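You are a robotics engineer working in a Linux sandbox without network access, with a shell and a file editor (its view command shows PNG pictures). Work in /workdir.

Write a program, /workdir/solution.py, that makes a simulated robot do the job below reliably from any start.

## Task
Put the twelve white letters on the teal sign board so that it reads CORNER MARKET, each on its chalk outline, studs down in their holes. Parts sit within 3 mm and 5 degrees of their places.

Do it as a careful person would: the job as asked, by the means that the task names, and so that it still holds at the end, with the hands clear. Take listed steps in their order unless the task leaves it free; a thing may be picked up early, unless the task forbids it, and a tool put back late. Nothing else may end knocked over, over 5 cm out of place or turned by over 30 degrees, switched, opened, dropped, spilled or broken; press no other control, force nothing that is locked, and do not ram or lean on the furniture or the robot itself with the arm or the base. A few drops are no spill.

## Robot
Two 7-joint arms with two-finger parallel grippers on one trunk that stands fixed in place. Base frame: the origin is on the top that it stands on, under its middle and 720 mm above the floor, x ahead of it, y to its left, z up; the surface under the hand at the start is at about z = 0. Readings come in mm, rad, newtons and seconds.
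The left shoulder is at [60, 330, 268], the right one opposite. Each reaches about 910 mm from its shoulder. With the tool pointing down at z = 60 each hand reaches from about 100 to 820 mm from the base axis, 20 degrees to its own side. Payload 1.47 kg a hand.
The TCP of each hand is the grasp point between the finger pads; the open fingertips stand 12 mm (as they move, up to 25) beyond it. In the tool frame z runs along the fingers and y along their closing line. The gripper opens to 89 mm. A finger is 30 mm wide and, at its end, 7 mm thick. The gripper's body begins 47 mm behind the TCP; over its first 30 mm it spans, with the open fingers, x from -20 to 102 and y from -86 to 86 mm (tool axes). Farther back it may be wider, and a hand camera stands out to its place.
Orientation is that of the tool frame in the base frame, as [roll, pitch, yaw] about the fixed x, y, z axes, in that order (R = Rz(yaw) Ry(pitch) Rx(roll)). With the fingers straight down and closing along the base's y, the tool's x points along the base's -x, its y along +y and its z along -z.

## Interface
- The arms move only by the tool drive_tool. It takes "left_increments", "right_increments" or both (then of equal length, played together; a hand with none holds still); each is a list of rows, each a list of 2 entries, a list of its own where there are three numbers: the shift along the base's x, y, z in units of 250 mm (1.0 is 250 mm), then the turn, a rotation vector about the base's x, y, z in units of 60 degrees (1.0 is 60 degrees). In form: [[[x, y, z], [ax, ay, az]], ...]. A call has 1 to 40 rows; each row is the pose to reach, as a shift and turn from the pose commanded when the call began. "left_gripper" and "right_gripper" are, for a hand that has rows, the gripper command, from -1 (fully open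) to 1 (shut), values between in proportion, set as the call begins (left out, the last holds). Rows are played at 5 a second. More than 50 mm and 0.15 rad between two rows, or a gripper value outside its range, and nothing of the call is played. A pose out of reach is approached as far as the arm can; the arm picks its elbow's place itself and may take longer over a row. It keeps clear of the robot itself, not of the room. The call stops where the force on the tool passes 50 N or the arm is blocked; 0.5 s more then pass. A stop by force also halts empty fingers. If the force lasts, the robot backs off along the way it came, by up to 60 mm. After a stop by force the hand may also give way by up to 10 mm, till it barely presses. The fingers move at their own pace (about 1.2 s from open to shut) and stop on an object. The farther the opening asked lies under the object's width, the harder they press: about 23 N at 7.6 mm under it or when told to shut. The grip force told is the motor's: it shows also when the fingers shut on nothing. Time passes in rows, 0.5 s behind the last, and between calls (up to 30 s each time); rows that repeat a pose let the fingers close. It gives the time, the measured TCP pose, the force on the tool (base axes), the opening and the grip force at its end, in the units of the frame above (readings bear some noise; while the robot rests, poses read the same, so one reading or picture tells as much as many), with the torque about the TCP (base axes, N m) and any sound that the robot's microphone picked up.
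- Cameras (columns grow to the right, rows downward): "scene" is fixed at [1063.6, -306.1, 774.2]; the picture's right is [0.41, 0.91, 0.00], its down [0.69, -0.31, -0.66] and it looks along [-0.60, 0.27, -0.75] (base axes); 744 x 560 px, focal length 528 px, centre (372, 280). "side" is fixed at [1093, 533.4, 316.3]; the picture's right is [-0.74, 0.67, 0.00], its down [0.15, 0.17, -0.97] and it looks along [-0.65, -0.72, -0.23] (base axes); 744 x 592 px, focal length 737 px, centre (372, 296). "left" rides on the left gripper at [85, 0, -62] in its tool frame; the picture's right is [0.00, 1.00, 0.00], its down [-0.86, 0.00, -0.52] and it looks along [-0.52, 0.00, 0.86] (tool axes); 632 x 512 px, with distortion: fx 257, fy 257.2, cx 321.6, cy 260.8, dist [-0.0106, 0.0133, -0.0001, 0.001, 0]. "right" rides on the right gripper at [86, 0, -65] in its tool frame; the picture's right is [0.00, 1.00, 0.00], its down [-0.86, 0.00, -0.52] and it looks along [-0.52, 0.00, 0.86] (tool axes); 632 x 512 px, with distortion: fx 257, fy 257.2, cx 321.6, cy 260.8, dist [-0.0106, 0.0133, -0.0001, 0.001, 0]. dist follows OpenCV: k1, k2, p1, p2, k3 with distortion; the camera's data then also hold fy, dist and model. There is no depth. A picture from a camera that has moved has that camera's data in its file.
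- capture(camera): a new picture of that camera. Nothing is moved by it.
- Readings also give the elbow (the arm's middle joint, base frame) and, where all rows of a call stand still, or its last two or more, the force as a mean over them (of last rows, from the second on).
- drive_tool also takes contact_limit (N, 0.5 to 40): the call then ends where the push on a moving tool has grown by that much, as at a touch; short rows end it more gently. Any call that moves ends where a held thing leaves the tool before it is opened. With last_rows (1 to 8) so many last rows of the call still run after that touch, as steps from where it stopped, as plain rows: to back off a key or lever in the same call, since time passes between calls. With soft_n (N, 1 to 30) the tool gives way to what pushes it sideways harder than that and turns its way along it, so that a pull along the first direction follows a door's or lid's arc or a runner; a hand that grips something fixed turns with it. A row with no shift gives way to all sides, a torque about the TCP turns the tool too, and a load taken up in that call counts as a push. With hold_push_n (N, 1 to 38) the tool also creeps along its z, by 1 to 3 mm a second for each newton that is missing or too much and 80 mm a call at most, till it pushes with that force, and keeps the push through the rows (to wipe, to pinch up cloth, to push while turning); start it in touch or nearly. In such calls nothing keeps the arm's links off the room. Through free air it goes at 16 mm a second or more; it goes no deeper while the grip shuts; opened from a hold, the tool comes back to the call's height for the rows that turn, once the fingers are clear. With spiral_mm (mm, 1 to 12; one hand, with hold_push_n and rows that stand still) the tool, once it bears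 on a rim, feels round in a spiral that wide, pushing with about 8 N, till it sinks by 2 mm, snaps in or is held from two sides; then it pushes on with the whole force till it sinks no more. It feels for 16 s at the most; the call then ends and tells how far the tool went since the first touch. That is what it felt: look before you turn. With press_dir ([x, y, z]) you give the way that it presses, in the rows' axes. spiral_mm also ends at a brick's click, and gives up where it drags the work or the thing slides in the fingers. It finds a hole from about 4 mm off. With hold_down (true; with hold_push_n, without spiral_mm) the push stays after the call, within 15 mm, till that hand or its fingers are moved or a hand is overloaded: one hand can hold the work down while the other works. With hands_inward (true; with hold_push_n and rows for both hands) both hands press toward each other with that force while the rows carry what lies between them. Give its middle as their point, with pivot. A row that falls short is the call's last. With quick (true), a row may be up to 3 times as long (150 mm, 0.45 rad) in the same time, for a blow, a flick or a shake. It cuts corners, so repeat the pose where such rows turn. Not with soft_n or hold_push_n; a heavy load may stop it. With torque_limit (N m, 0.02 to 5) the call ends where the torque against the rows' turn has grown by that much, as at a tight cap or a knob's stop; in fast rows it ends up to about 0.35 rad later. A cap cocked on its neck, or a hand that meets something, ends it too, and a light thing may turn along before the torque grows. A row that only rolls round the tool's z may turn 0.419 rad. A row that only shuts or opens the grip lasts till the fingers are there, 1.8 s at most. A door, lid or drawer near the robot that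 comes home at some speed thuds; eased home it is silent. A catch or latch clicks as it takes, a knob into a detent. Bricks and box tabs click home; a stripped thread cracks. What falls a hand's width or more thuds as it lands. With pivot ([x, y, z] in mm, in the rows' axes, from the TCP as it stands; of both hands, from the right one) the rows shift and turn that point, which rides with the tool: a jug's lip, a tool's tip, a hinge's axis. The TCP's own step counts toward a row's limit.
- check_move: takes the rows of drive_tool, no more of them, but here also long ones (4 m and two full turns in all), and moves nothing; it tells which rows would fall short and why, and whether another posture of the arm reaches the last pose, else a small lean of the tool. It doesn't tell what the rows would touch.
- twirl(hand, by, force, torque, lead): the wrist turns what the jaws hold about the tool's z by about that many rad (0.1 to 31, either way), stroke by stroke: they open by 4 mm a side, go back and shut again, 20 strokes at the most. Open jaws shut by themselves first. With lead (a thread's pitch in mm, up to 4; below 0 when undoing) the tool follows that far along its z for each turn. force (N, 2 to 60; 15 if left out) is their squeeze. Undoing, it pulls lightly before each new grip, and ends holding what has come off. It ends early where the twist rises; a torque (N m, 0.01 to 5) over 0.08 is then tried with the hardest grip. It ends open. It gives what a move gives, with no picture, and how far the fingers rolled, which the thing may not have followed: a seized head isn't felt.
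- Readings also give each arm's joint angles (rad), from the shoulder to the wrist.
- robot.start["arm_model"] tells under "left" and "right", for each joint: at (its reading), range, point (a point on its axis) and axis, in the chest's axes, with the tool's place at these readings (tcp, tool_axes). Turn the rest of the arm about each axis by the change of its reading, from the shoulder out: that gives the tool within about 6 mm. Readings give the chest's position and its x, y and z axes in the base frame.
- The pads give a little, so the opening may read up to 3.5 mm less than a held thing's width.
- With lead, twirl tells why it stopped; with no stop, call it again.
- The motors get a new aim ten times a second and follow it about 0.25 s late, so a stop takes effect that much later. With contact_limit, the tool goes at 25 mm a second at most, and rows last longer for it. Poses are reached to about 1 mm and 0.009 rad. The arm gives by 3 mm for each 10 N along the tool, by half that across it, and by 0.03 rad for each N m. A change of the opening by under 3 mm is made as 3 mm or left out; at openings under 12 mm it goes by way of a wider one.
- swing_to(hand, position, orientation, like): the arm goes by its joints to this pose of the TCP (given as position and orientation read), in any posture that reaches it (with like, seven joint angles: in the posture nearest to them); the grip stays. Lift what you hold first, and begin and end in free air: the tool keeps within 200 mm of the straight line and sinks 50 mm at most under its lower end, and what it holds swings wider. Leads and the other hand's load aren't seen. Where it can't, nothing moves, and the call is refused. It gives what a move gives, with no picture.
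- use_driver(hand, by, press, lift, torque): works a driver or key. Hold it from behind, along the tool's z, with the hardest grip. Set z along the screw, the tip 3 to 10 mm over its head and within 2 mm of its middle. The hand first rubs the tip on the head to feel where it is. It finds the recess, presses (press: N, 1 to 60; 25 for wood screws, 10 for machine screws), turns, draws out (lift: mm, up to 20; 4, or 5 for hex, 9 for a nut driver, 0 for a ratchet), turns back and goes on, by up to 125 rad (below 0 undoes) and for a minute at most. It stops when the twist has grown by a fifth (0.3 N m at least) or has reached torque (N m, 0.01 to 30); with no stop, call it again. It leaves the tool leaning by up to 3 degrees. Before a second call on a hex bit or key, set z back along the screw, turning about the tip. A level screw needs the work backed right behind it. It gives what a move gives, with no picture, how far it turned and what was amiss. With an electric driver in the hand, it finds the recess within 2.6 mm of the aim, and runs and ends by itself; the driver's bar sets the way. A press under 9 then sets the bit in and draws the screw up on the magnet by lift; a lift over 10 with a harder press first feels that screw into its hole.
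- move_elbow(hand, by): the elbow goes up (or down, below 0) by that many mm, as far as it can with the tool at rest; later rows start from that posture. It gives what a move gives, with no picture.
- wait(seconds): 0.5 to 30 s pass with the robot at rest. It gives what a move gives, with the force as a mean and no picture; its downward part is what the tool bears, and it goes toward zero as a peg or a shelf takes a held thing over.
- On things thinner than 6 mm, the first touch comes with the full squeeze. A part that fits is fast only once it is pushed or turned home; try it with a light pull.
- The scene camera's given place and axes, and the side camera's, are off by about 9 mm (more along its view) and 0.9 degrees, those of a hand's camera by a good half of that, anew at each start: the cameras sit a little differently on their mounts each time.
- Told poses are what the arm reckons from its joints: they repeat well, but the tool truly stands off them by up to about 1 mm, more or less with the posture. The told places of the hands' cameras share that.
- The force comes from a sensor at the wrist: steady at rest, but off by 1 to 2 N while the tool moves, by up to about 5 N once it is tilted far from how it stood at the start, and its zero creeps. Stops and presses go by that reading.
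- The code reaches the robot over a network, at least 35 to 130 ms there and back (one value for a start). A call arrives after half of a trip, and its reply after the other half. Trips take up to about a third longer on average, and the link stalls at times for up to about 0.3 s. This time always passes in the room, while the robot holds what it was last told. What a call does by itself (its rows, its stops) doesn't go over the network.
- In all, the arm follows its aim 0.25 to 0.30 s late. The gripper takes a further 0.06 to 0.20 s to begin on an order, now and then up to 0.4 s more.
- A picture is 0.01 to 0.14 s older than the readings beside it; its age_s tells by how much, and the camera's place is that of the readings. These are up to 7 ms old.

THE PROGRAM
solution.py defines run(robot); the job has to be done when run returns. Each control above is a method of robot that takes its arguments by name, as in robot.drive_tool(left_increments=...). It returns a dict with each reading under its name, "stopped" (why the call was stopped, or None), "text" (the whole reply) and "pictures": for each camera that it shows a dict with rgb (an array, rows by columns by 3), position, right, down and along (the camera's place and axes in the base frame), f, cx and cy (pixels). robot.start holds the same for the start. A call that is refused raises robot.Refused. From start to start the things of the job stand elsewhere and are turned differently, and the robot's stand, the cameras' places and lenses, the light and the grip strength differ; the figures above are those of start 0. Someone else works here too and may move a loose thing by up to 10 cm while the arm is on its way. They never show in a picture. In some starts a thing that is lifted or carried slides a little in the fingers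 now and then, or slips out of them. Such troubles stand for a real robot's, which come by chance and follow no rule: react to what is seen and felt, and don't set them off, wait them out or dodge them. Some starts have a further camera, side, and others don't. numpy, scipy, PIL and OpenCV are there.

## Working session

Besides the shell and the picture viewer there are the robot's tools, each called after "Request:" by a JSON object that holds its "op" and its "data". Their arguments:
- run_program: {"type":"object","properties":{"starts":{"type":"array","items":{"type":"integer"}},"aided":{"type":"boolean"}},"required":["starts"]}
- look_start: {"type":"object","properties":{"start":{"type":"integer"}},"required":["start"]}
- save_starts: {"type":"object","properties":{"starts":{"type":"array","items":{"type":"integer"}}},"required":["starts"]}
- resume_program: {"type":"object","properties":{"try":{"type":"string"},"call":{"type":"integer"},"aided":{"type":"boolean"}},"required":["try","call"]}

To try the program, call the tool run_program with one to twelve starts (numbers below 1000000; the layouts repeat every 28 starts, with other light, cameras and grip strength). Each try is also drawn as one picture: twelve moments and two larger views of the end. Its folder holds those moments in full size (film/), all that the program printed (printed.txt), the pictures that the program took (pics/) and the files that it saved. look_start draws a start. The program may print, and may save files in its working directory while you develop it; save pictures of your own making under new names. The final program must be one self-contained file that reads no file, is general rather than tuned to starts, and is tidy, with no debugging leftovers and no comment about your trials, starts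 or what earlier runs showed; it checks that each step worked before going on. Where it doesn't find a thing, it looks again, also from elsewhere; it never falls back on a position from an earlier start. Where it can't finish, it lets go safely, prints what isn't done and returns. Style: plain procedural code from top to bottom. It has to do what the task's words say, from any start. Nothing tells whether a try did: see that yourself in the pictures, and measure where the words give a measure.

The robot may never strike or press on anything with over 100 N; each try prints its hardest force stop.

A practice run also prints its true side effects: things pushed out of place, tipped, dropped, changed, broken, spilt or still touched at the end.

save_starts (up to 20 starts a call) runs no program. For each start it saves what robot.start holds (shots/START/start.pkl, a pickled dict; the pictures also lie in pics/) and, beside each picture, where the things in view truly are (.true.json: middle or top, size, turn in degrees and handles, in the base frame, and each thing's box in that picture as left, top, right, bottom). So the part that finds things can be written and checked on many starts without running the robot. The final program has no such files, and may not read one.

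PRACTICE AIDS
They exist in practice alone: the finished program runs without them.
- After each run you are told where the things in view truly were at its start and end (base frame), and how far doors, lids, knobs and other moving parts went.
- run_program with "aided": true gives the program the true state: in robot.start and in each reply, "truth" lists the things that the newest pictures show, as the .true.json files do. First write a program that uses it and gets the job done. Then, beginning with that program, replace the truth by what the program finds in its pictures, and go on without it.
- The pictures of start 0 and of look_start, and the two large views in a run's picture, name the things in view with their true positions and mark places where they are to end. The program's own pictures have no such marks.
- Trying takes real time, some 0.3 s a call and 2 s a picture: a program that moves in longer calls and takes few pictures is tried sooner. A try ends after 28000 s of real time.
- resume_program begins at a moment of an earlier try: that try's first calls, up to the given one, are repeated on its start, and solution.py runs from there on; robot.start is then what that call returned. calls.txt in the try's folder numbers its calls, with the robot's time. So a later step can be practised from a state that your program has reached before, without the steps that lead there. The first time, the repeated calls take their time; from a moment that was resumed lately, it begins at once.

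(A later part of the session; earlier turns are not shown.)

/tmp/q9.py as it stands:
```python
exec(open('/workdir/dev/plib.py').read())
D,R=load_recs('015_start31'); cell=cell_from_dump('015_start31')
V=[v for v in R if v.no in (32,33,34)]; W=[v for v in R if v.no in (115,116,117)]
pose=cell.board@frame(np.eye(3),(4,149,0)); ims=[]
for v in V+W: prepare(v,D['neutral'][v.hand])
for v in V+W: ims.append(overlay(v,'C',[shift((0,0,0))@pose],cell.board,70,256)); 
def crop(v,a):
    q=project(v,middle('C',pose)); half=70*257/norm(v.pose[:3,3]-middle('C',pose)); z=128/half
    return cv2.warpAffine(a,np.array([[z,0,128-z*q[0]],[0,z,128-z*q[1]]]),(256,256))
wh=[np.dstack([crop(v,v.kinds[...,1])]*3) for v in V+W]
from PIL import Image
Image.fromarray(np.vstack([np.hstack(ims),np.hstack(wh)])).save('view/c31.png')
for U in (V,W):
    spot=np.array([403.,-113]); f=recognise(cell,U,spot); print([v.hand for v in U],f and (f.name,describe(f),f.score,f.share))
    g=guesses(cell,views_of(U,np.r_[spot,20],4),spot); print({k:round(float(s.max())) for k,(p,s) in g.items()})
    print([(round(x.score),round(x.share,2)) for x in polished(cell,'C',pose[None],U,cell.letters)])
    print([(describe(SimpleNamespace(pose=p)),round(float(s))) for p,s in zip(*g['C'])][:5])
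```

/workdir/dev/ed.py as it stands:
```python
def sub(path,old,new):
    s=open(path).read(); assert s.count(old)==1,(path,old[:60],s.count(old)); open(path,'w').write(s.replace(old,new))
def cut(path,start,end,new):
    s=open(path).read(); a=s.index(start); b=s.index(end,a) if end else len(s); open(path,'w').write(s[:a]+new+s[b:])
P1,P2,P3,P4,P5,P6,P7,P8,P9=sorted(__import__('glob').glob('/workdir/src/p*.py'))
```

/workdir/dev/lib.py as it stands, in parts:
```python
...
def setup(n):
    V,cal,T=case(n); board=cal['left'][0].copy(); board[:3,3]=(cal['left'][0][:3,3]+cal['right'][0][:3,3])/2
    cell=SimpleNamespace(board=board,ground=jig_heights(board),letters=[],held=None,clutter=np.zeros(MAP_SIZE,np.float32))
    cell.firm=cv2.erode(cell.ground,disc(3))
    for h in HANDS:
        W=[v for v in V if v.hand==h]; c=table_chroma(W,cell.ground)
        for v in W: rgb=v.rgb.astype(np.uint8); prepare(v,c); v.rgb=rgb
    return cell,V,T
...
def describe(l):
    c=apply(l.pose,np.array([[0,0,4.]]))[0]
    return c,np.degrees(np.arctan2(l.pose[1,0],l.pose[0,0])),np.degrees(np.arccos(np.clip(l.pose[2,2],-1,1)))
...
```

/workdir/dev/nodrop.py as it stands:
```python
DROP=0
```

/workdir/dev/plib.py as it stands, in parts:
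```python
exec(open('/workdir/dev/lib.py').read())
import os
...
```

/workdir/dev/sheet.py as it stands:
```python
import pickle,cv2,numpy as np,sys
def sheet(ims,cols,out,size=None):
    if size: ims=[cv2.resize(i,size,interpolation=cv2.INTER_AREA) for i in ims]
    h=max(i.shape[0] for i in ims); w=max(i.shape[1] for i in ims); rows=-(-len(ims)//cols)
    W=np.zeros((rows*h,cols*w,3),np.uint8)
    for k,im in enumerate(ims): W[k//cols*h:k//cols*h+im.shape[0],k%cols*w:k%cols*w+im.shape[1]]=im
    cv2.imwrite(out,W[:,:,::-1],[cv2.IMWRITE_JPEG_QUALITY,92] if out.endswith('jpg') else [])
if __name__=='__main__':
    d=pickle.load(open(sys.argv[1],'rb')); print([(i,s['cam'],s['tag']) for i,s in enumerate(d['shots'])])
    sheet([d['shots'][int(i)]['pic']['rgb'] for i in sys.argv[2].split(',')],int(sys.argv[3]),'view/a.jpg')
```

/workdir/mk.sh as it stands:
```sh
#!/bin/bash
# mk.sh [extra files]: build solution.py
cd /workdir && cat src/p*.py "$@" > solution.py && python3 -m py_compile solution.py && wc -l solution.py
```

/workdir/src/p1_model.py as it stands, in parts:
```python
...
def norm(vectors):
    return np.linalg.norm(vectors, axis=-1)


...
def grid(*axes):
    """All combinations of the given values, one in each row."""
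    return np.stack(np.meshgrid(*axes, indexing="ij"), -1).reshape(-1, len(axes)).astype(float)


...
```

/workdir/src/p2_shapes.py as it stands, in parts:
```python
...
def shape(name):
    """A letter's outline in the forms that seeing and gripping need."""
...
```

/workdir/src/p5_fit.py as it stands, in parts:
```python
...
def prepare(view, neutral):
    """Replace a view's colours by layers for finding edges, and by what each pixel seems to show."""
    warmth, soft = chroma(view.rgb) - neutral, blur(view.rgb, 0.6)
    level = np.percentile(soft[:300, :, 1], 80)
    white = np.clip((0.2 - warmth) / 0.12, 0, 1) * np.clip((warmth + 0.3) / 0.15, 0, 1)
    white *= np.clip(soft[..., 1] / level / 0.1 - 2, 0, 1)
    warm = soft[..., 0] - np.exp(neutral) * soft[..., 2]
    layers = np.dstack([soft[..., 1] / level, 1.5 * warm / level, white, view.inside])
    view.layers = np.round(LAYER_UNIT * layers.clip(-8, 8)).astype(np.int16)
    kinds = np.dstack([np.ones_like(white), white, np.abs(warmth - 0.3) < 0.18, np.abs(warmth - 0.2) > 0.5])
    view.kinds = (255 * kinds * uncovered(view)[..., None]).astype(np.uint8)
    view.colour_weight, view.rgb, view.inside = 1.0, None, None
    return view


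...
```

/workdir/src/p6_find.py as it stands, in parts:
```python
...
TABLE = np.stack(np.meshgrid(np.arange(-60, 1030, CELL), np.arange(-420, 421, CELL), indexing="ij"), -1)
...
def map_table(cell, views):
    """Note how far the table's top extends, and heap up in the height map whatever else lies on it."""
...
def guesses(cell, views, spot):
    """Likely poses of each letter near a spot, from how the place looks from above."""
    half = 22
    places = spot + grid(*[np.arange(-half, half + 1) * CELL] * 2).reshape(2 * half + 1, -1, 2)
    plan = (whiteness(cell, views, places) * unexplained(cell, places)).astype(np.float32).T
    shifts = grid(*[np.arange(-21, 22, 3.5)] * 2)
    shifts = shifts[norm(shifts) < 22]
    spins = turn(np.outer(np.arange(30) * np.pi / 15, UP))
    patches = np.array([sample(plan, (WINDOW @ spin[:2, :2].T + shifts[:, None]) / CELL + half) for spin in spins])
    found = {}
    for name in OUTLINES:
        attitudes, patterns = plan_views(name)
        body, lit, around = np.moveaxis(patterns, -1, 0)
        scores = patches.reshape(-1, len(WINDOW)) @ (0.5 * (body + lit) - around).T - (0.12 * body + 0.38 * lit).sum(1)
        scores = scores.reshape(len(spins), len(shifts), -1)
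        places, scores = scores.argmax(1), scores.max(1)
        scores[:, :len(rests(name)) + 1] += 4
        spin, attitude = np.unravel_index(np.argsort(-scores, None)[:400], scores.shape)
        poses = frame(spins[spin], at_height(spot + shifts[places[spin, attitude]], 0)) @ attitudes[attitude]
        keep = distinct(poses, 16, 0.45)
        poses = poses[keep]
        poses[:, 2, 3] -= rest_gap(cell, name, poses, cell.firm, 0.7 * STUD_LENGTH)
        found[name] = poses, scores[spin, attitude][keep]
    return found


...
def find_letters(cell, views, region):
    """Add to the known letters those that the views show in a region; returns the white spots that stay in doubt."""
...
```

```bash
cd /workdir && export OPENBLAS_NUM_THREADS=1 && cat > /tmp/e1.py <<'EOF'
exec(open('dev/ed.py').read())
sub(P5,'''    white *= np.clip(soft[..., 1] / level / 0.1 - 2, 0, 1)
''','''    glare = np.clip((soft[..., 2] - 240) / 10, 0, 1)
    white = np.maximum(white * np.clip(soft[..., 1] / level / 0.1 - 2, 0, 1), glare)
''')
sub(P5,'''    kinds = np.dstack([np.ones_like(white), white, np.abs(warmth - 0.3) < 0.18, np.abs(warmth - 0.2) > 0.5])
''','''    wood, other = (np.abs(warmth - 0.3) < 0.18) & (glare < 0.5), np.abs(warmth - 0.2) > 0.5
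    kinds = np.dstack([np.ones_like(white), white, wood, other])
''')
sub(P6,'''    shifts = grid(*[np.arange(-21, 22, 3.5)] * 2)
''','''    plan = np.minimum(plan / max(np.percentile(plan, 98), 0.3), 1).astype(np.float32)
    shifts = grid(*[np.arange(-21, 22, 3.5)] * 2)
''')
EOF
python3 /tmp/e1.py && ./mk.sh dev/trace.py dev/nodrop.py && python3 /tmp/q9.py; cat dev/lib.py | head -60
```

```text
1938 solution.py
['right', 'right', 'right'] ('C', (array([ 401.56, -113.49,   29.16]), np.float64(179.99726758849445), np.float64(0.23354382217986086)), np.float64(86.59383056278726), np.float64(0.632106446886696))
{'A': 40, 'C': 62, 'E': 43, 'K': 38, 'M': 43, 'N': 40, 'O': 53, 'R': 42, 'T': 38}
[(51, np.float64(0.63)), (15, np.float64(0.51)), (53, np.float64(0.5)), (86, np.float64(0.63))]
[((array([ 403.  , -113.  ,   33.19]), np.float64(179.9999999999997), np.float64(8.144481502960801e-06)), 62), ((array([ 399.5 , -113.  ,   40.26]), np.float64(-173.9999999999989), np.float64(179.99998377830073)), 58), ((array([ 398.72, -112.64,   47.92]), np.float64(-175.5173399443817), np.float64(59.2834444681788)), 54), ((array([ 406.98, -114.05,   48.19]), np.float64(-169.88231956319703), np.float64(55.36508343266211)), 53), ((array([ 406.66, -111.83,   47.03]), np.float64(171.21078444966452), np.float64(50.186724654371105)), 53)]
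['right', 'right', 'right'] ('C', (array([ 401.44, -113.74,   29.21]), np.float64(179.882276448261), np.float64(0.29595688761510236)), np.float64(106.35696327237902), np.float64(0.6785502427034455))
{'A': 41, 'C': 64, 'E': 44, 'K': 39, 'M': 44, 'N': 41, 'O': 54, 'R': 44, 'T': 40}
[(69, np.float64(0.68)), (32, np.float64(0.54)), (67, np.float64(0.54)), (107, np.float64(0.68))]
[((array([ 403.  , -113.  ,   33.19]), np.float64(179.9999999999997), np.float64(8.144481502960801e-06)), 64), ((array([ 399.5 , -113.  ,   40.26]), np.float64(-173.9999999999989), np.float64(179.99998377830073)), 60), ((array([ 406.98, -114.05,   48.19]), np.float64(-169.88231956319703), np.float64(55.36508343266211)), 56), ((array([ 406.66, -111.83,   47.03]), np.float64(171.21078444966452), np.float64(50.186724654371105)), 55), ((array([ 398.72, -112.64,   47.92]), np.float64(-175.5173399443817), np.float64(59.2834444681788)), 55)]
import pickle,time,sys,glob,json
sys.path.insert(0,'/workdir/dev')
from sheet import sheet
for f in sorted(glob.glob('/workdir/src/p*.py')): exec(compile(open(f).read(),f,'exec'))
np.set_printoptions(precision=2,suppress=True,linewidth=200)
def load_views(path):
    D=pickle.load(open(path,'rb')); V=[]
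    for s in D['shots']:
        v=make_view(s['pic'],s['cam'],s['tool'],s['opening']); v.tag=s['tag']; v.age=s['pic']['age_s']; V.append(v)
    return D,V
def case(n):
    C=pickle.load(open(f'/workdir/dev/cal_{n}.pkl','rb')); D,V=load_views('/workdir/'+C['path'])
    V=[v for v in V if v.tag!='cal2']
    for v in V: v.pose=v.told@C['cal'][v.hand][1]
    th={}
    for f in glob.glob(f'/workdir/shots/{n%28}/pics/*.true.json'):
        for t in json.load(open(f))['things']:
            if 'letter' in t['name']: th[tuple(t['centre'])]=t
    return V,C['cal'],list(th.values())
def table_chroma(views,ground):
    out=[]
    for v in views:
        px=grid(np.arange(4,630,4),np.arange(4,290,4)); P=on_level(v,px,0)
        ok=(height_at(ground,P)<6)&(P[:,0]>120)&(P[:,0]<790)&(abs(P[:,1])<380)
        out.append(sample(chroma(v.rgb),px[ok]))
    return np.median(np.concatenate(out))-.22
def setup(n):
    V,cal,T=case(n); board=cal['left'][0].copy(); board[:3,3]=(cal['left'][0][:3,3]+cal['right'][0][:3,3])/2
    cell=SimpleNamespace(board=board,ground=jig_heights(board),letters=[],held=None,clutter=np.zeros(MAP_SIZE,np.float32))
    cell.firm=cv2.erode(cell.ground,disc(3))
    for h in HANDS:
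        W=[v for v in V if v.hand==h]; c=table_chroma(W,cell.ground)
        for v in W: rgb=v.rgb.astype(np.uint8); prepare(v,c); v.rgb=rgb
    return cell,V,T
def draw(cell,l,v,half=55,zoom=2.4):
    q=project(v,middle(l.name,l.pose)); half=half*250/norm(v.pose[:3,3]-l.pose[:3,3]); zoom=256/2/half
    M=np.array([[zoom,0,128-zoom*q[0]],[0,zoom,128-zoom*q[1]]]); im=cv2.warpAffine(v.rgb,M,(256,256),flags=cv2.INTER_CUBIC).clip(0,255).astype(np.uint8)
    s=seen_edges(l.name,l.pose[None],v,3.,cell.board,[k for k in cell.letters if k is not l]); P=edges(l.name,3.)[0][s.shows[0]]
    for p in project(v,apply(l.pose,P))@M[:,:2].T+M[:,2]: cv2.circle(im,tuple((p*16).astype(int)),12,(255,0,0),-1,cv2.LINE_AA,4)
    for p in project(v,apply(l.pose,at_height(np.array(STUDS[l.name]),-10)))@M[:,:2].T+M[:,2]: cv2.circle(im,tuple((p*16).astype(int)),30,(0,0,255),-1,cv2.LINE_AA,4)
    return im
def describe(l):
    c=apply(l.pose,np.array([[0,0,4.]]))[0]
    return c,np.degrees(np.arctan2(l.pose[1,0],l.pose[0,0])),np.degrees(np.arccos(np.clip(l.pose[2,2],-1,1)))
def load_recs(run):
    D=pickle.load(open(f'/workdir/runs/{run}/recs.pkl','rb')); out=[]
    for r in D['recs']:
        v=SimpleNamespace(**r); v.raw=cv2.imdecode(r['png'],1); v.rgb=v.raw.astype(np.float32); v.inside=np.unpackbits(r['inside']).reshape(v.raw.shape[:2]).astype(bool)
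        v.letters=[SimpleNamespace(name=n,pose=p,place=k) for n,p,k in r['letters']]; out.append(v)
    return D,out
def overlay(v,name,poses,board,half=50,size=384):
    q=project(v,middle(name,poses[0])); half=half*257/norm(v.pose[:3,3]-middle(name,poses[0])); zoom=size/2/half
    M=np.array([[zoom,0,size/2-zoom*q[0]],[0,zoom,size/2-zoom*q[1]]]); im=cv2.warpAffine(v.raw,M,(size,size),flags=cv2.INTER_CUBIC)
    for pose,col in zip(poses,[(255,0,0),(0,90,255),(0,200,0)]):
        s=seen_edges(name,pose[None],v,3.,board,[]); P=edges(name,3.)[0][s.shows[0]]
        for p in project(v,apply(pose,P))@M[:,:2].T+M[:,2]: cv2.circle(im,tuple((p*16).astype(int)),12,col,-1,cv2.LINE_AA,4)
    cv2.putText(im,'%s %d'%(v.tag,v.no),(4,16),0,.5,(255,255,0),1)
    return im
def d6(a,b): return '%s %s'%(a[:3,3]-b[:3,3],np.degrees(rotvec(a[:3,:3]@b[:3,:3].T)))
```

```bash
cd /workdir && export OPENBLAS_NUM_THREADS=1 && cat > /tmp/q10.py <<'EOF'
import sys
exec(open('/workdir/dev/lib.py').read())
for n in map(int,sys.argv[1].split(',')):
    t=time.time()
    cell,V,T=setup(n); V=V[:29]; map_table(cell,V); d=find_letters(cell,V,np.ones(TABLE.shape[:2],bool))
    out=[]
    for l in cell.letters:
        c=describe(l)[0]; tt=min(T,key=lambda t:norm(np.array(t['centre'])-c))
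        out.append('%s/%s:%.0f(%.0f)'%(l.name,tt['name'].replace('letter','').strip('_ ')[:4],norm(np.array(tt['centre'])-c),l.score))
    print(n,len(cell.letters),''.join(sorted(l.name for l in cell.letters)),len(d),' '.join(out),round(time.time()-t),flush=True)
EOF
(python3 /tmp/q10.py 1,11,12,14,19,22 > /tmp/a.txt 2>&1 &) ; python3 /tmp/q10.py 24,25,26,32,5 > /tmp/b.txt 2>&1; sleep 45; cat /tmp/a.txt /tmp/b.txt
```

```text
1 12 ACEEKMNORRRT 0 R/cut :0(134) E/cut :2(101) R/cut :0(119) R/cut :1(139) O/cut :1(136) A/cut :1(93) E/cut :1(143) C/cut :1(108) N/cut :1(104) M/cut :1(148) K/cut :2(181) T/cut :0(82) 18
11 12 ACEEKMNORRRT 2 R/cut :1(145) R/cut :1(112) C/cut :0(132) E/cut :1(96) R/cut :0(160) O/cut :0(104) M/cut :0(170) E/cut :0(166) K/cut :1(207) A/cut :1(183) N/cut :1(180) T/cut :0(93) 18
12 12 ACEEKMNORRRT 0 R/cut :0(100) R/cut :1(92) O/cut :1(103) A/cut :1(52) C/cut :1(98) N/cut :2(124) T/cut :2(89) E/cut :0(107) R/cut :1(124) M/cut :2(220) E/cut :2(139) K/cut :2(143) 19
14 12 ACEEKMNORRRT 0 R/cut :2(82) O/cut :1(152) E/cut :2(91) R/cut :1(124) C/cut :1(128) R/cut :1(161) N/cut :2(77) A/cut :1(104) E/cut :2(127) K/cut :2(185) T/cut :1(79) M/cut :2(268) 18
19 12 ACEEKMNORRRT 0 R/cut :1(110) R/cut :0(124) O/cut :1(138) R/cut :1(140) C/cut :1(119) K/cut :1(146) A/cut :0(98) M/cut :1(179) N/cut :1(170) E/cut :1(119) E/cut :1(141) T/cut :1(83) 20
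22 12 ACEEKMNORRRT 0 R/cut :1(115) R/cut :1(92) E/cut :1(102) N/cut :1(86) C/cut :1(110) R/cut :0(140) O/cut :1(141) E/cut :1(137) M/cut :2(97) A/cut :2(107) K/cut :1(112) T/cut :1(81) 19
24 12 ACEEKMNORRRT 2 O/cut :1(126) R/cut :0(126) C/cut :0(109) N/cut :1(102) R/cut :0(158) E/cut :1(93) M/cut :1(103) K/cut :1(142) A/cut :1(112) R/cut :2(91) T/cut :0(64) E/cut :1(146) 17
25 12 ACEEKMNORRRT 0 R/cut :1(119) E/cut :1(135) C/cut :1(104) R/cut :1(104) O/cut :0(101) N/cut :1(139) K/cut :1(164) T/cut :1(127) M/cut :1(180) A/cut :1(127) R/cut :1(144) E/cut :1(120) 19
26 12 ACEEKMNORRRT 0 R/cut :3(52) O/cut :2(84) C/cut :2(105) E/cut :1(50) A/cut :3(46) R/cut :2(77) E/cut :1(129) K/cut :3(55) N/cut :2(82) R/cut :4(80) M/cut :1(63) T/cut :2(87) 19
32 12 ACEEKMNORRRT 4 C/cut :1(125) R/cut :1(108) O/cut :1(100) R/cut :0(95) R/cut :1(141) N/cut :1(128) T/cut :1(99) A/cut :1(123) M/cut :1(150) K/cut :1(127) E/cut :2(136) E/cut :1(98) 20
5 12 ACEEKMNORRRT 2 R/cut :2(109) O/cut :1(100) N/cut :2(46) C/cut :1(47) K/cut :2(82) R/cut :1(114) A/cut :1(137) R/cut :2(127) M/cut :1(216) T/cut :2(58) E/cut :1(61) E/cut :2(124) 20
```

Request:
{"op": "run_program", "data": {"starts": [31,39,40,28,52,54,37,43], "aided": true}}

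```text
start 31: the program ran to its end; ended at 504 s after 300 calls; force stops 0; side effects: none; picture: runs/016_start31/film.png
truly, at the start (base frame, mm): cut c letter middle [401.0, -113.0, 30.0], turned 180.0 degrees; cut o letter middle [133.0, 84.0, 30.0], turned -90.0 degrees; cut r letter middle [380.0, -279.0, 14.0], turned -9.0 degrees; cut n letter middle [738.0, -137.0, 14.0], turned -20.0 degrees; cut e letter middle [463.0, -303.0, 13.0], turned 64.0 degrees; cut r letter middle [757.0, 95.0, 21.0], turned -112.0 degrees; cut m letter middle [573.0, -113.0, 30.0], turned 180.0 degrees; cut a letter middle [283.0, -168.0, 12.0], turned -139.0 degrees; cut r letter middle [133.0, -12.0, 30.0], turned -180.0 degrees; cut k letter middle [668.0, -291.0, 23.0], turned -86.0 degrees; cut e letter middle [512.0, 182.0, 13.0], turned -96.0 degrees; cut t letter middle [197.0, -151.0, 12.0], turned 43.0 degrees; sign board middle [405.0, 36.0, 20.0], turned 180.0 degrees; sign jig board middle [405.0, -54.0, 13.0], turned 180.0 degrees
truly, at the end (base frame, mm): cut c letter middle [526.0, -5.0, 30.0], turned -180.0 degrees; cut o letter middle [472.0, -5.0, 30.0], turned 0.0 degrees; cut r letter middle [422.0, -6.0, 30.0], turned -180.0 degrees; cut n letter middle [371.0, -5.0, 30.0], turned 0.0 degrees; cut e letter middle [324.0, -5.0, 30.0], turned 180.0 degrees; cut r letter middle [416.0, 77.0, 30.0], turned 180.0 degrees; cut m letter middle [530.0, 77.0, 30.0], turned 180.0 degrees; cut a letter middle [470.0, 77.0, 30.0], turned 180.0 degrees; cut r letter middle [281.0, -5.0, 30.0], turned -180.0 degrees; cut k letter middle [365.0, 77.0, 30.0], turned 180.0 degrees; cut e letter middle [318.0, 77.0, 30.0], turned -180.0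 degrees; cut t letter middle [274.0, 77.0, 30.0], turned 180.0 degrees
All letters are set.
{'survey': 1, 'moves': 13, 'probes': 13} wall 957 MB 388

start 39: the program ran to its end; ended at 593 s after 345 calls; force stops 0; side effects: none; picture: runs/016_start39/film.png
truly, at the start (base frame, mm): cut c letter middle [401.0, -113.0, 30.0], turned 180.0 degrees; cut o letter middle [301.0, 172.0, 14.0], turned -37.0 degrees; cut r letter middle [739.0, -98.0, 16.0], turned 143.0 degrees; cut n letter middle [640.0, -283.0, 14.0], turned -111.0 degrees; cut e letter middle [311.0, -263.0, 13.0], turned 6.0 degrees; cut r letter middle [766.0, 50.0, 14.0], turned 148.0 degrees; cut m letter middle [573.0, -113.0, 30.0], turned 180.0 degrees; cut a letter middle [568.0, -307.0, 14.0], turned -104.0 degrees; cut r letter middle [304.0, -96.0, 14.0], turned -179.0 degrees; cut k letter middle [731.0, -253.0, 14.0], turned -105.0 degrees; cut e letter middle [689.0, 150.0, 20.0], turned -149.0 degrees; cut t letter middle [487.0, -113.0, 30.0], turned 90.0 degrees; sign board middle [405.0, 36.0, 20.0], turned 180.0 degrees; sign jig board middle [405.0, -54.0, 13.0], turned 180.0 degrees
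truly, at the end (base frame, mm): cut c letter middle [526.0, -5.0, 30.0], turned -180.0 degrees; cut o letter middle [472.0, -4.0, 30.0], turned 0.0 degrees; cut r letter middle [280.0, -4.0, 30.0], turned 180.0 degrees; cut n letter middle [371.0, -5.0, 30.0], turned 0.0 degrees; cut e letter middle [318.0, 78.0, 30.0], turned -180.0 degrees; cut r letter middle [422.0, -5.0, 30.0], turned 180.0 degrees; cut m letter middle [530.0, 77.0, 30.0], turned -180.0 degrees; cut a letter middle [470.0, 78.0, 30.0], turned -180.0 degrees; cut r letter middle [416.0, 78.0, 30.0], turned -180.0 degrees; cut k letter middle [365.0, 78.0, 30.0], turned 180.0 degrees; cut e letter middle [324.0, -4.0, 30.0], turned -180.0 degrees; cut t letter middle [274.0, 78.0, 30.0], turned -180.0 degrees
All letters are set.
{'survey': 1, 'moves': 16, 'probes': 12, 'take failed': 1, 'recover': 1} wall 1053 MB 427

start 40: the program ran to its end; ended at 642 s after 361 calls; force stops 0; side effects: none; picture: runs/016_start40/film.png
truly, at the start (base frame, mm): cut c letter middle [401.0, -113.0, 30.0], turned 180.0 degrees; cut o letter middle [133.0, 84.0, 30.0], turned -90.0 degrees; cut r letter middle [453.0, -286.0, 14.0], turned 30.0 degrees; cut n letter middle [791.0, -62.0, 20.0], turned -19.0 degrees; cut e letter middle [722.0, -176.0, 13.0], turned 0.0 degrees; cut r letter middle [785.0, 148.0, 14.0], turned 1.0 degrees; cut m letter middle [667.0, -302.0, 14.0], turned -43.0 degrees; cut a letter middle [169.0, -146.0, 12.0], turned 65.0 degrees; cut r letter middle [133.0, -12.0, 30.0], turned -180.0 degrees; cut k letter middle [659.0, -201.0, 30.0], turned 180.0 degrees; cut e letter middle [563.0, 185.0, 13.0], turned 160.0 degrees; cut t letter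 middle [259.0, -170.0, 12.0], turned -139.0 degrees; sign board middle [405.0, 36.0, 20.0], turned 180.0 degrees; sign jig board middle [405.0, -54.0, 13.0], turned 180.0 degrees
truly, at the end (base frame, mm): cut c letter middle [527.0, -4.0, 30.0], turned -180.0 degrees; cut o letter middle [473.0, -5.0, 30.0], turned 0.0 degrees; cut r letter middle [417.0, 77.0, 30.0], turned -180.0 degrees; cut n letter middle [372.0, -5.0, 30.0], turned 180.0 degrees; cut e letter middle [324.0, -4.0, 30.0], turned -180.0 degrees; cut r letter middle [423.0, -4.0, 30.0], turned 180.0 degrees; cut m letter middle [530.0, 78.0, 30.0], turned 180.0 degrees; cut a letter middle [471.0, 77.0, 30.0], turned 180.0 degrees; cut r letter middle [281.0, -4.0, 30.0], turned -180.0 degrees; cut k letter middle [366.0, 78.0, 30.0], turned -180.0 degrees; cut e letter middle [319.0, 77.0, 30.0], turned 180.0 degrees; cut t letter middle [275.0, 78.0, 30.0], turned -180.0 degrees
All letters are set.
{'survey': 1, 'moves': 17, 'probes': 13} wall 1104 MB 387

start 28: the program ran to its end; ended at 547 s after 327 calls; force stops 0; side effects: none; picture: runs/016_start28/film.png
truly, at the start (base frame, mm): cut c letter middle [451.0, -113.0, 30.0], turned 180.0 degrees; cut o letter middle [349.0, -150.0, 14.0], turned -175.0 degrees; cut r letter middle [537.0, -201.0, 30.0], turned -180.0 degrees; cut n letter middle [789.0, -227.0, 15.0], turned -28.0 degrees; cut e letter middle [508.0, -291.0, 13.0], turned -160.0 degrees; cut r letter middle [811.0, 132.0, 14.0], turned -169.0 degrees; cut m letter middle [623.0, -113.0, 30.0], turned 180.0 degrees; cut a letter middle [451.0, -201.0, 30.0], turned -90.0 degrees; cut r letter middle [251.0, -154.0, 14.0], turned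 -92.0 degrees; cut k letter middle [707.0, -280.0, 14.0], turned 168.0 degrees; cut e letter middle [640.0, 173.0, 13.0], turned 129.0 degrees; cut t letter middle [339.0, -257.0, 12.0], turned -58.0 degrees; sign board middle [455.0, 36.0, 20.0], turned 180.0 degrees; sign jig board middle [455.0, -54.0, 13.0], turned 180.0 degrees
truly, at the end (base frame, mm): cut c letter middle [576.0, -5.0, 30.0], turned 180.0 degrees; cut o letter middle [522.0, -5.0, 30.0], turned 180.0 degrees; cut r letter middle [472.0, -5.0, 30.0], turned -180.0 degrees; cut n letter middle [421.0, -5.0, 30.0], turned 0.0 degrees; cut e letter middle [367.0, 77.0, 30.0], turned 180.0 degrees; cut r letter middle [330.0, -6.0, 30.0], turned 180.0 degrees; cut m letter middle [580.0, 78.0, 30.0], turned -180.0 degrees; cut a letter middle [520.0, 77.0, 30.0], turned 180.0 degrees; cut r letter middle [465.0, 77.0, 30.0], turned 180.0 degrees; cut k letter middle [415.0, 77.0, 30.0], turned -180.0 degrees; cut e letter middle [374.0, -5.0, 30.0], turned 180.0 degrees; cut t letter middle [323.0, 77.0, 30.0], turned 180.0 degrees
All letters are set.
{'survey': 1, 'moves': 14, 'probes': 14} wall 1115 MB 385

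start 52: the program ran to its end; ended at 759 s after 457 calls; force stops 0; side effects: none; picture: runs/016_start52/film.png
truly, at the start (base frame, mm): cut c letter middle [451.0, -113.0, 30.0], turned 180.0 degrees; cut o letter middle [248.0, -110.0, 14.0], turned -158.0 degrees; cut r letter middle [519.0, -259.0, 18.0], turned -122.0 degrees; cut n letter middle [709.0, -113.0, 30.0], turned 180.0 degrees; cut e letter middle [428.0, -289.0, 16.0], turned 162.0 degrees; cut r letter middle [834.0, -45.0, 18.0], turned -15.0 degrees; cut m letter middle [623.0, -113.0, 30.0], turned 180.0 degrees; cut a letter middle [358.0, -144.0, 16.0], turned 111.0 degrees; cut r letter middle [183.0, -12.0, 30.0], turned -180.0 degrees; cut k letter middle [717.0, -276.0, 16.0], turned 170.0 degrees; cut e letter middle [792.0, 152.0, 14.0], turned 42.0 degrees; cut t letter middle [826.0, -111.0, 16.0], turned -172.0 degrees; sign board middle [455.0, 36.0, 20.0], turned 180.0 degrees; sign jig board middle [455.0, -54.0, 13.0], turned 180.0 degrees
truly, at the end (base frame, mm): cut c letter middle [576.0, -4.0, 30.0], turned 180.0 degrees; cut o letter middle [522.0, -5.0, 30.0], turned 180.0 degrees; cut r letter middle [472.0, -5.0, 30.0], turned 180.0 degrees; cut n letter middle [421.0, -5.0, 30.0], turned -180.0 degrees; cut e letter middle [373.0, -5.0, 30.0], turned -180.0 degrees; cut r letter middle [466.0, 77.0, 30.0], turned 180.0 degrees; cut m letter middle [580.0, 78.0, 30.0], turned 180.0 degrees; cut a letter middle [519.0, 77.0, 30.0], turned -180.0 degrees; cut r letter middle [330.0, -4.0, 30.0], turned 180.0 degrees; cut k letter middle [415.0, 77.0, 30.0], turned 180.0 degrees; cut e letter middle [368.0, 78.0, 30.0], turned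 -180.0 degrees; cut t letter middle [324.0, 78.0, 30.0], turned -180.0 degrees
All letters are set.
{'survey': 1, 'moves': 22, 'probes': 12, 'take failed': 2, 'recover': 3, 'release failed': 1} wall 1397 MB 407

start 54: the program ran to its end; ended at 456 s after 268 calls; force stops 0; side effects: none; picture: runs/016_start54/film.png
truly, at the start (base frame, mm): cut c letter middle [401.0, -113.0, 30.0], turned 180.0 degrees; cut o letter middle [133.0, 84.0, 30.0], turned -90.0 degrees; cut r letter middle [487.0, -201.0, 30.0], turned -180.0 degrees; cut n letter middle [659.0, -113.0, 30.0], turned 180.0 degrees; cut e letter middle [475.0, -283.0, 13.0], turned 49.0 degrees; cut r letter middle [677.0, -12.0, 30.0], turned -180.0 degrees; cut m letter middle [573.0, -113.0, 30.0], turned 180.0 degrees; cut a letter middle [311.0, -104.0, 12.0], turned 52.0 degrees; cut r letter middle [278.0, -215.0, 14.0], turned 52.0 degrees; cut k letter middle [735.0, -194.0, 15.0], turned -163.0 degrees; cut e letter middle [589.0, 170.0, 13.0], turned 60.0 degrees; cut t letter middle [655.0, -275.0, 12.0], turned 112.0 degrees; sign board middle [405.0, 36.0, 20.0], turned 180.0 degrees; sign jig board middle [405.0, -54.0, 13.0], turned 180.0 degrees
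truly, at the end (base frame, mm): cut c letter middle [526.0, -5.0, 30.0], turned 180.0 degrees; cut o letter middle [472.0, -4.0, 30.0], turned 180.0 degrees; cut r letter middle [422.0, -5.0, 30.0], turned 180.0 degrees; cut n letter middle [371.0, -4.0, 30.0], turned -180.0 degrees; cut e letter middle [324.0, -4.0, 30.0], turned 180.0 degrees; cut r letter middle [416.0, 77.0, 30.0], turned 180.0 degrees; cut m letter middle [530.0, 77.0, 30.0], turned 180.0 degrees; cut a letter middle [470.0, 77.0, 30.0], turned 180.0 degrees; cut r letter middle [280.0, -4.0, 30.0], turned -180.0 degrees; cut k letter middle [365.0, 78.0, 30.0], turned 180.0 degrees; cut e letter middle [318.0, 78.0, 30.0], turned 180.0 degrees; cut t letter middle [274.0, 77.0, 30.0], turned -179.0 degrees
All letters are set.
{'survey': 1, 'moves': 12, 'probes': 12} wall 878 MB 386

start 37: the program ran to its end; ended at 572 s after 329 calls; force stops 0; side effects: none; picture: runs/016_start37/film.png
truly, at the start (base frame, mm): cut c letter middle [401.0, -113.0, 30.0], turned 180.0 degrees; cut o letter middle [148.0, -108.0, 14.0], turned 103.0 degrees; cut r letter middle [305.0, -152.0, 14.0], turned 93.0 degrees; cut n letter middle [736.0, -210.0, 19.0], turned -42.0 degrees; cut e letter middle [570.0, -275.0, 16.0], turned -17.0 degrees; cut r letter middle [767.0, 65.0, 14.0], turned -1.0 degrees; cut m letter middle [719.0, -43.0, 30.0], turned -8.0 degrees; cut a letter middle [390.0, -294.0, 12.0], turned -79.0 degrees; cut r letter middle [227.0, -183.0, 14.0], turned 92.0 degrees; cut k letter middle [639.0, -275.0, 13.0], turned -174.0 degrees; cut e letter middle [544.0, 187.0, 16.0], turned 174.0 degrees; cut t letter middle [315.0, -231.0, 12.0],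 turned -4.0 degrees; sign board middle [405.0, 36.0, 20.0], turned 180.0 degrees; sign jig board middle [405.0, -54.0, 13.0], turned 180.0 degrees
truly, at the end (base frame, mm): cut c letter middle [526.0, -4.0, 30.0], turned -180.0 degrees; cut o letter middle [472.0, -4.0, 30.0], turned -180.0 degrees; cut r letter middle [422.0, -5.0, 30.0], turned -180.0 degrees; cut n letter middle [371.0, -5.0, 30.0], turned 0.0 degrees; cut e letter middle [324.0, -5.0, 30.0], turned -180.0 degrees; cut r letter middle [416.0, 77.0, 30.0], turned -180.0 degrees; cut m letter middle [530.0, 78.0, 30.0], turned -180.0 degrees; cut a letter middle [469.0, 78.0, 30.0], turned 180.0 degrees; cut r letter middle [280.0, -5.0, 30.0], turned -180.0 degrees; cut k letter middle [365.0, 77.0, 30.0], turned 180.0 degrees; cut e letter middle [317.0, 77.0, 30.0], turned -180.0 degrees; cut t letter middle [274.0, 77.0, 30.0], turned -179.0 degrees
All letters are set.
{'survey': 1, 'moves': 15, 'probes': 12, 'take failed': 1, 'recover': 1} wall 954 MB 381

start 43: the program ran to its end; ended at 554 s after 317 calls; force stops 0; side effects: none; picture: runs/016_start43/film.png
truly, at the start (base frame, mm): cut c letter middle [401.0, -113.0, 30.0], turned 180.0 degrees; cut o letter middle [160.0, 168.0, 13.0], turned 151.0 degrees; cut r letter middle [473.0, -313.0, 14.0], turned -101.0 degrees; cut n letter middle [734.0, -104.0, 21.0], turned 124.0 degrees; cut e letter middle [330.0, -103.0, 13.0], turned 142.0 degrees; cut r letter middle [691.0, 185.0, 14.0], turned 95.0 degrees; cut m letter middle [642.0, -305.0, 14.0], turned -46.0 degrees; cut a letter middle [401.0, -201.0, 30.0], turned -90.0 degrees; cut r letter middle [128.0, -72.0, 22.0], turned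 40.0 degrees; cut k letter middle [389.0, -292.0, 14.0], turned -172.0 degrees; cut e letter middle [762.0, 40.0, 20.0], turned 27.0 degrees; cut t letter middle [283.0, -252.0, 12.0], turned -68.0 degrees; sign board middle [405.0, 36.0, 20.0], turned 180.0 degrees; sign jig board middle [405.0, -54.0, 13.0], turned 180.0 degrees
truly, at the end (base frame, mm): cut c letter middle [526.0, -5.0, 30.0], turned 180.0 degrees; cut o letter middle [472.0, -4.0, 30.0], turned -180.0 degrees; cut r letter middle [280.0, -5.0, 30.0], turned -180.0 degrees; cut n letter middle [371.0, -5.0, 30.0], turned -180.0 degrees; cut e letter middle [318.0, 77.0, 30.0], turned -180.0 degrees; cut r letter middle [422.0, -4.0, 30.0], turned -180.0 degrees; cut m letter middle [530.0, 77.0, 30.0], turned -180.0 degrees; cut a letter middle [470.0, 77.0, 30.0], turned 180.0 degrees; cut r letter middle [416.0, 77.0, 30.0], turned 180.0 degrees; cut k letter middle [365.0, 77.0, 30.0], turned -180.0 degrees; cut e letter middle [324.0, -5.0, 30.0], turned -180.0 degrees; cut t letter middle [274.0, 77.0, 30.0], turned 180.0 degrees
All letters are set.
{'survey': 1, 'moves': 14, 'probes': 12, 'take failed': 1, 'recover': 1, 'swing_over none': 1} wall 940 MB 389
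```

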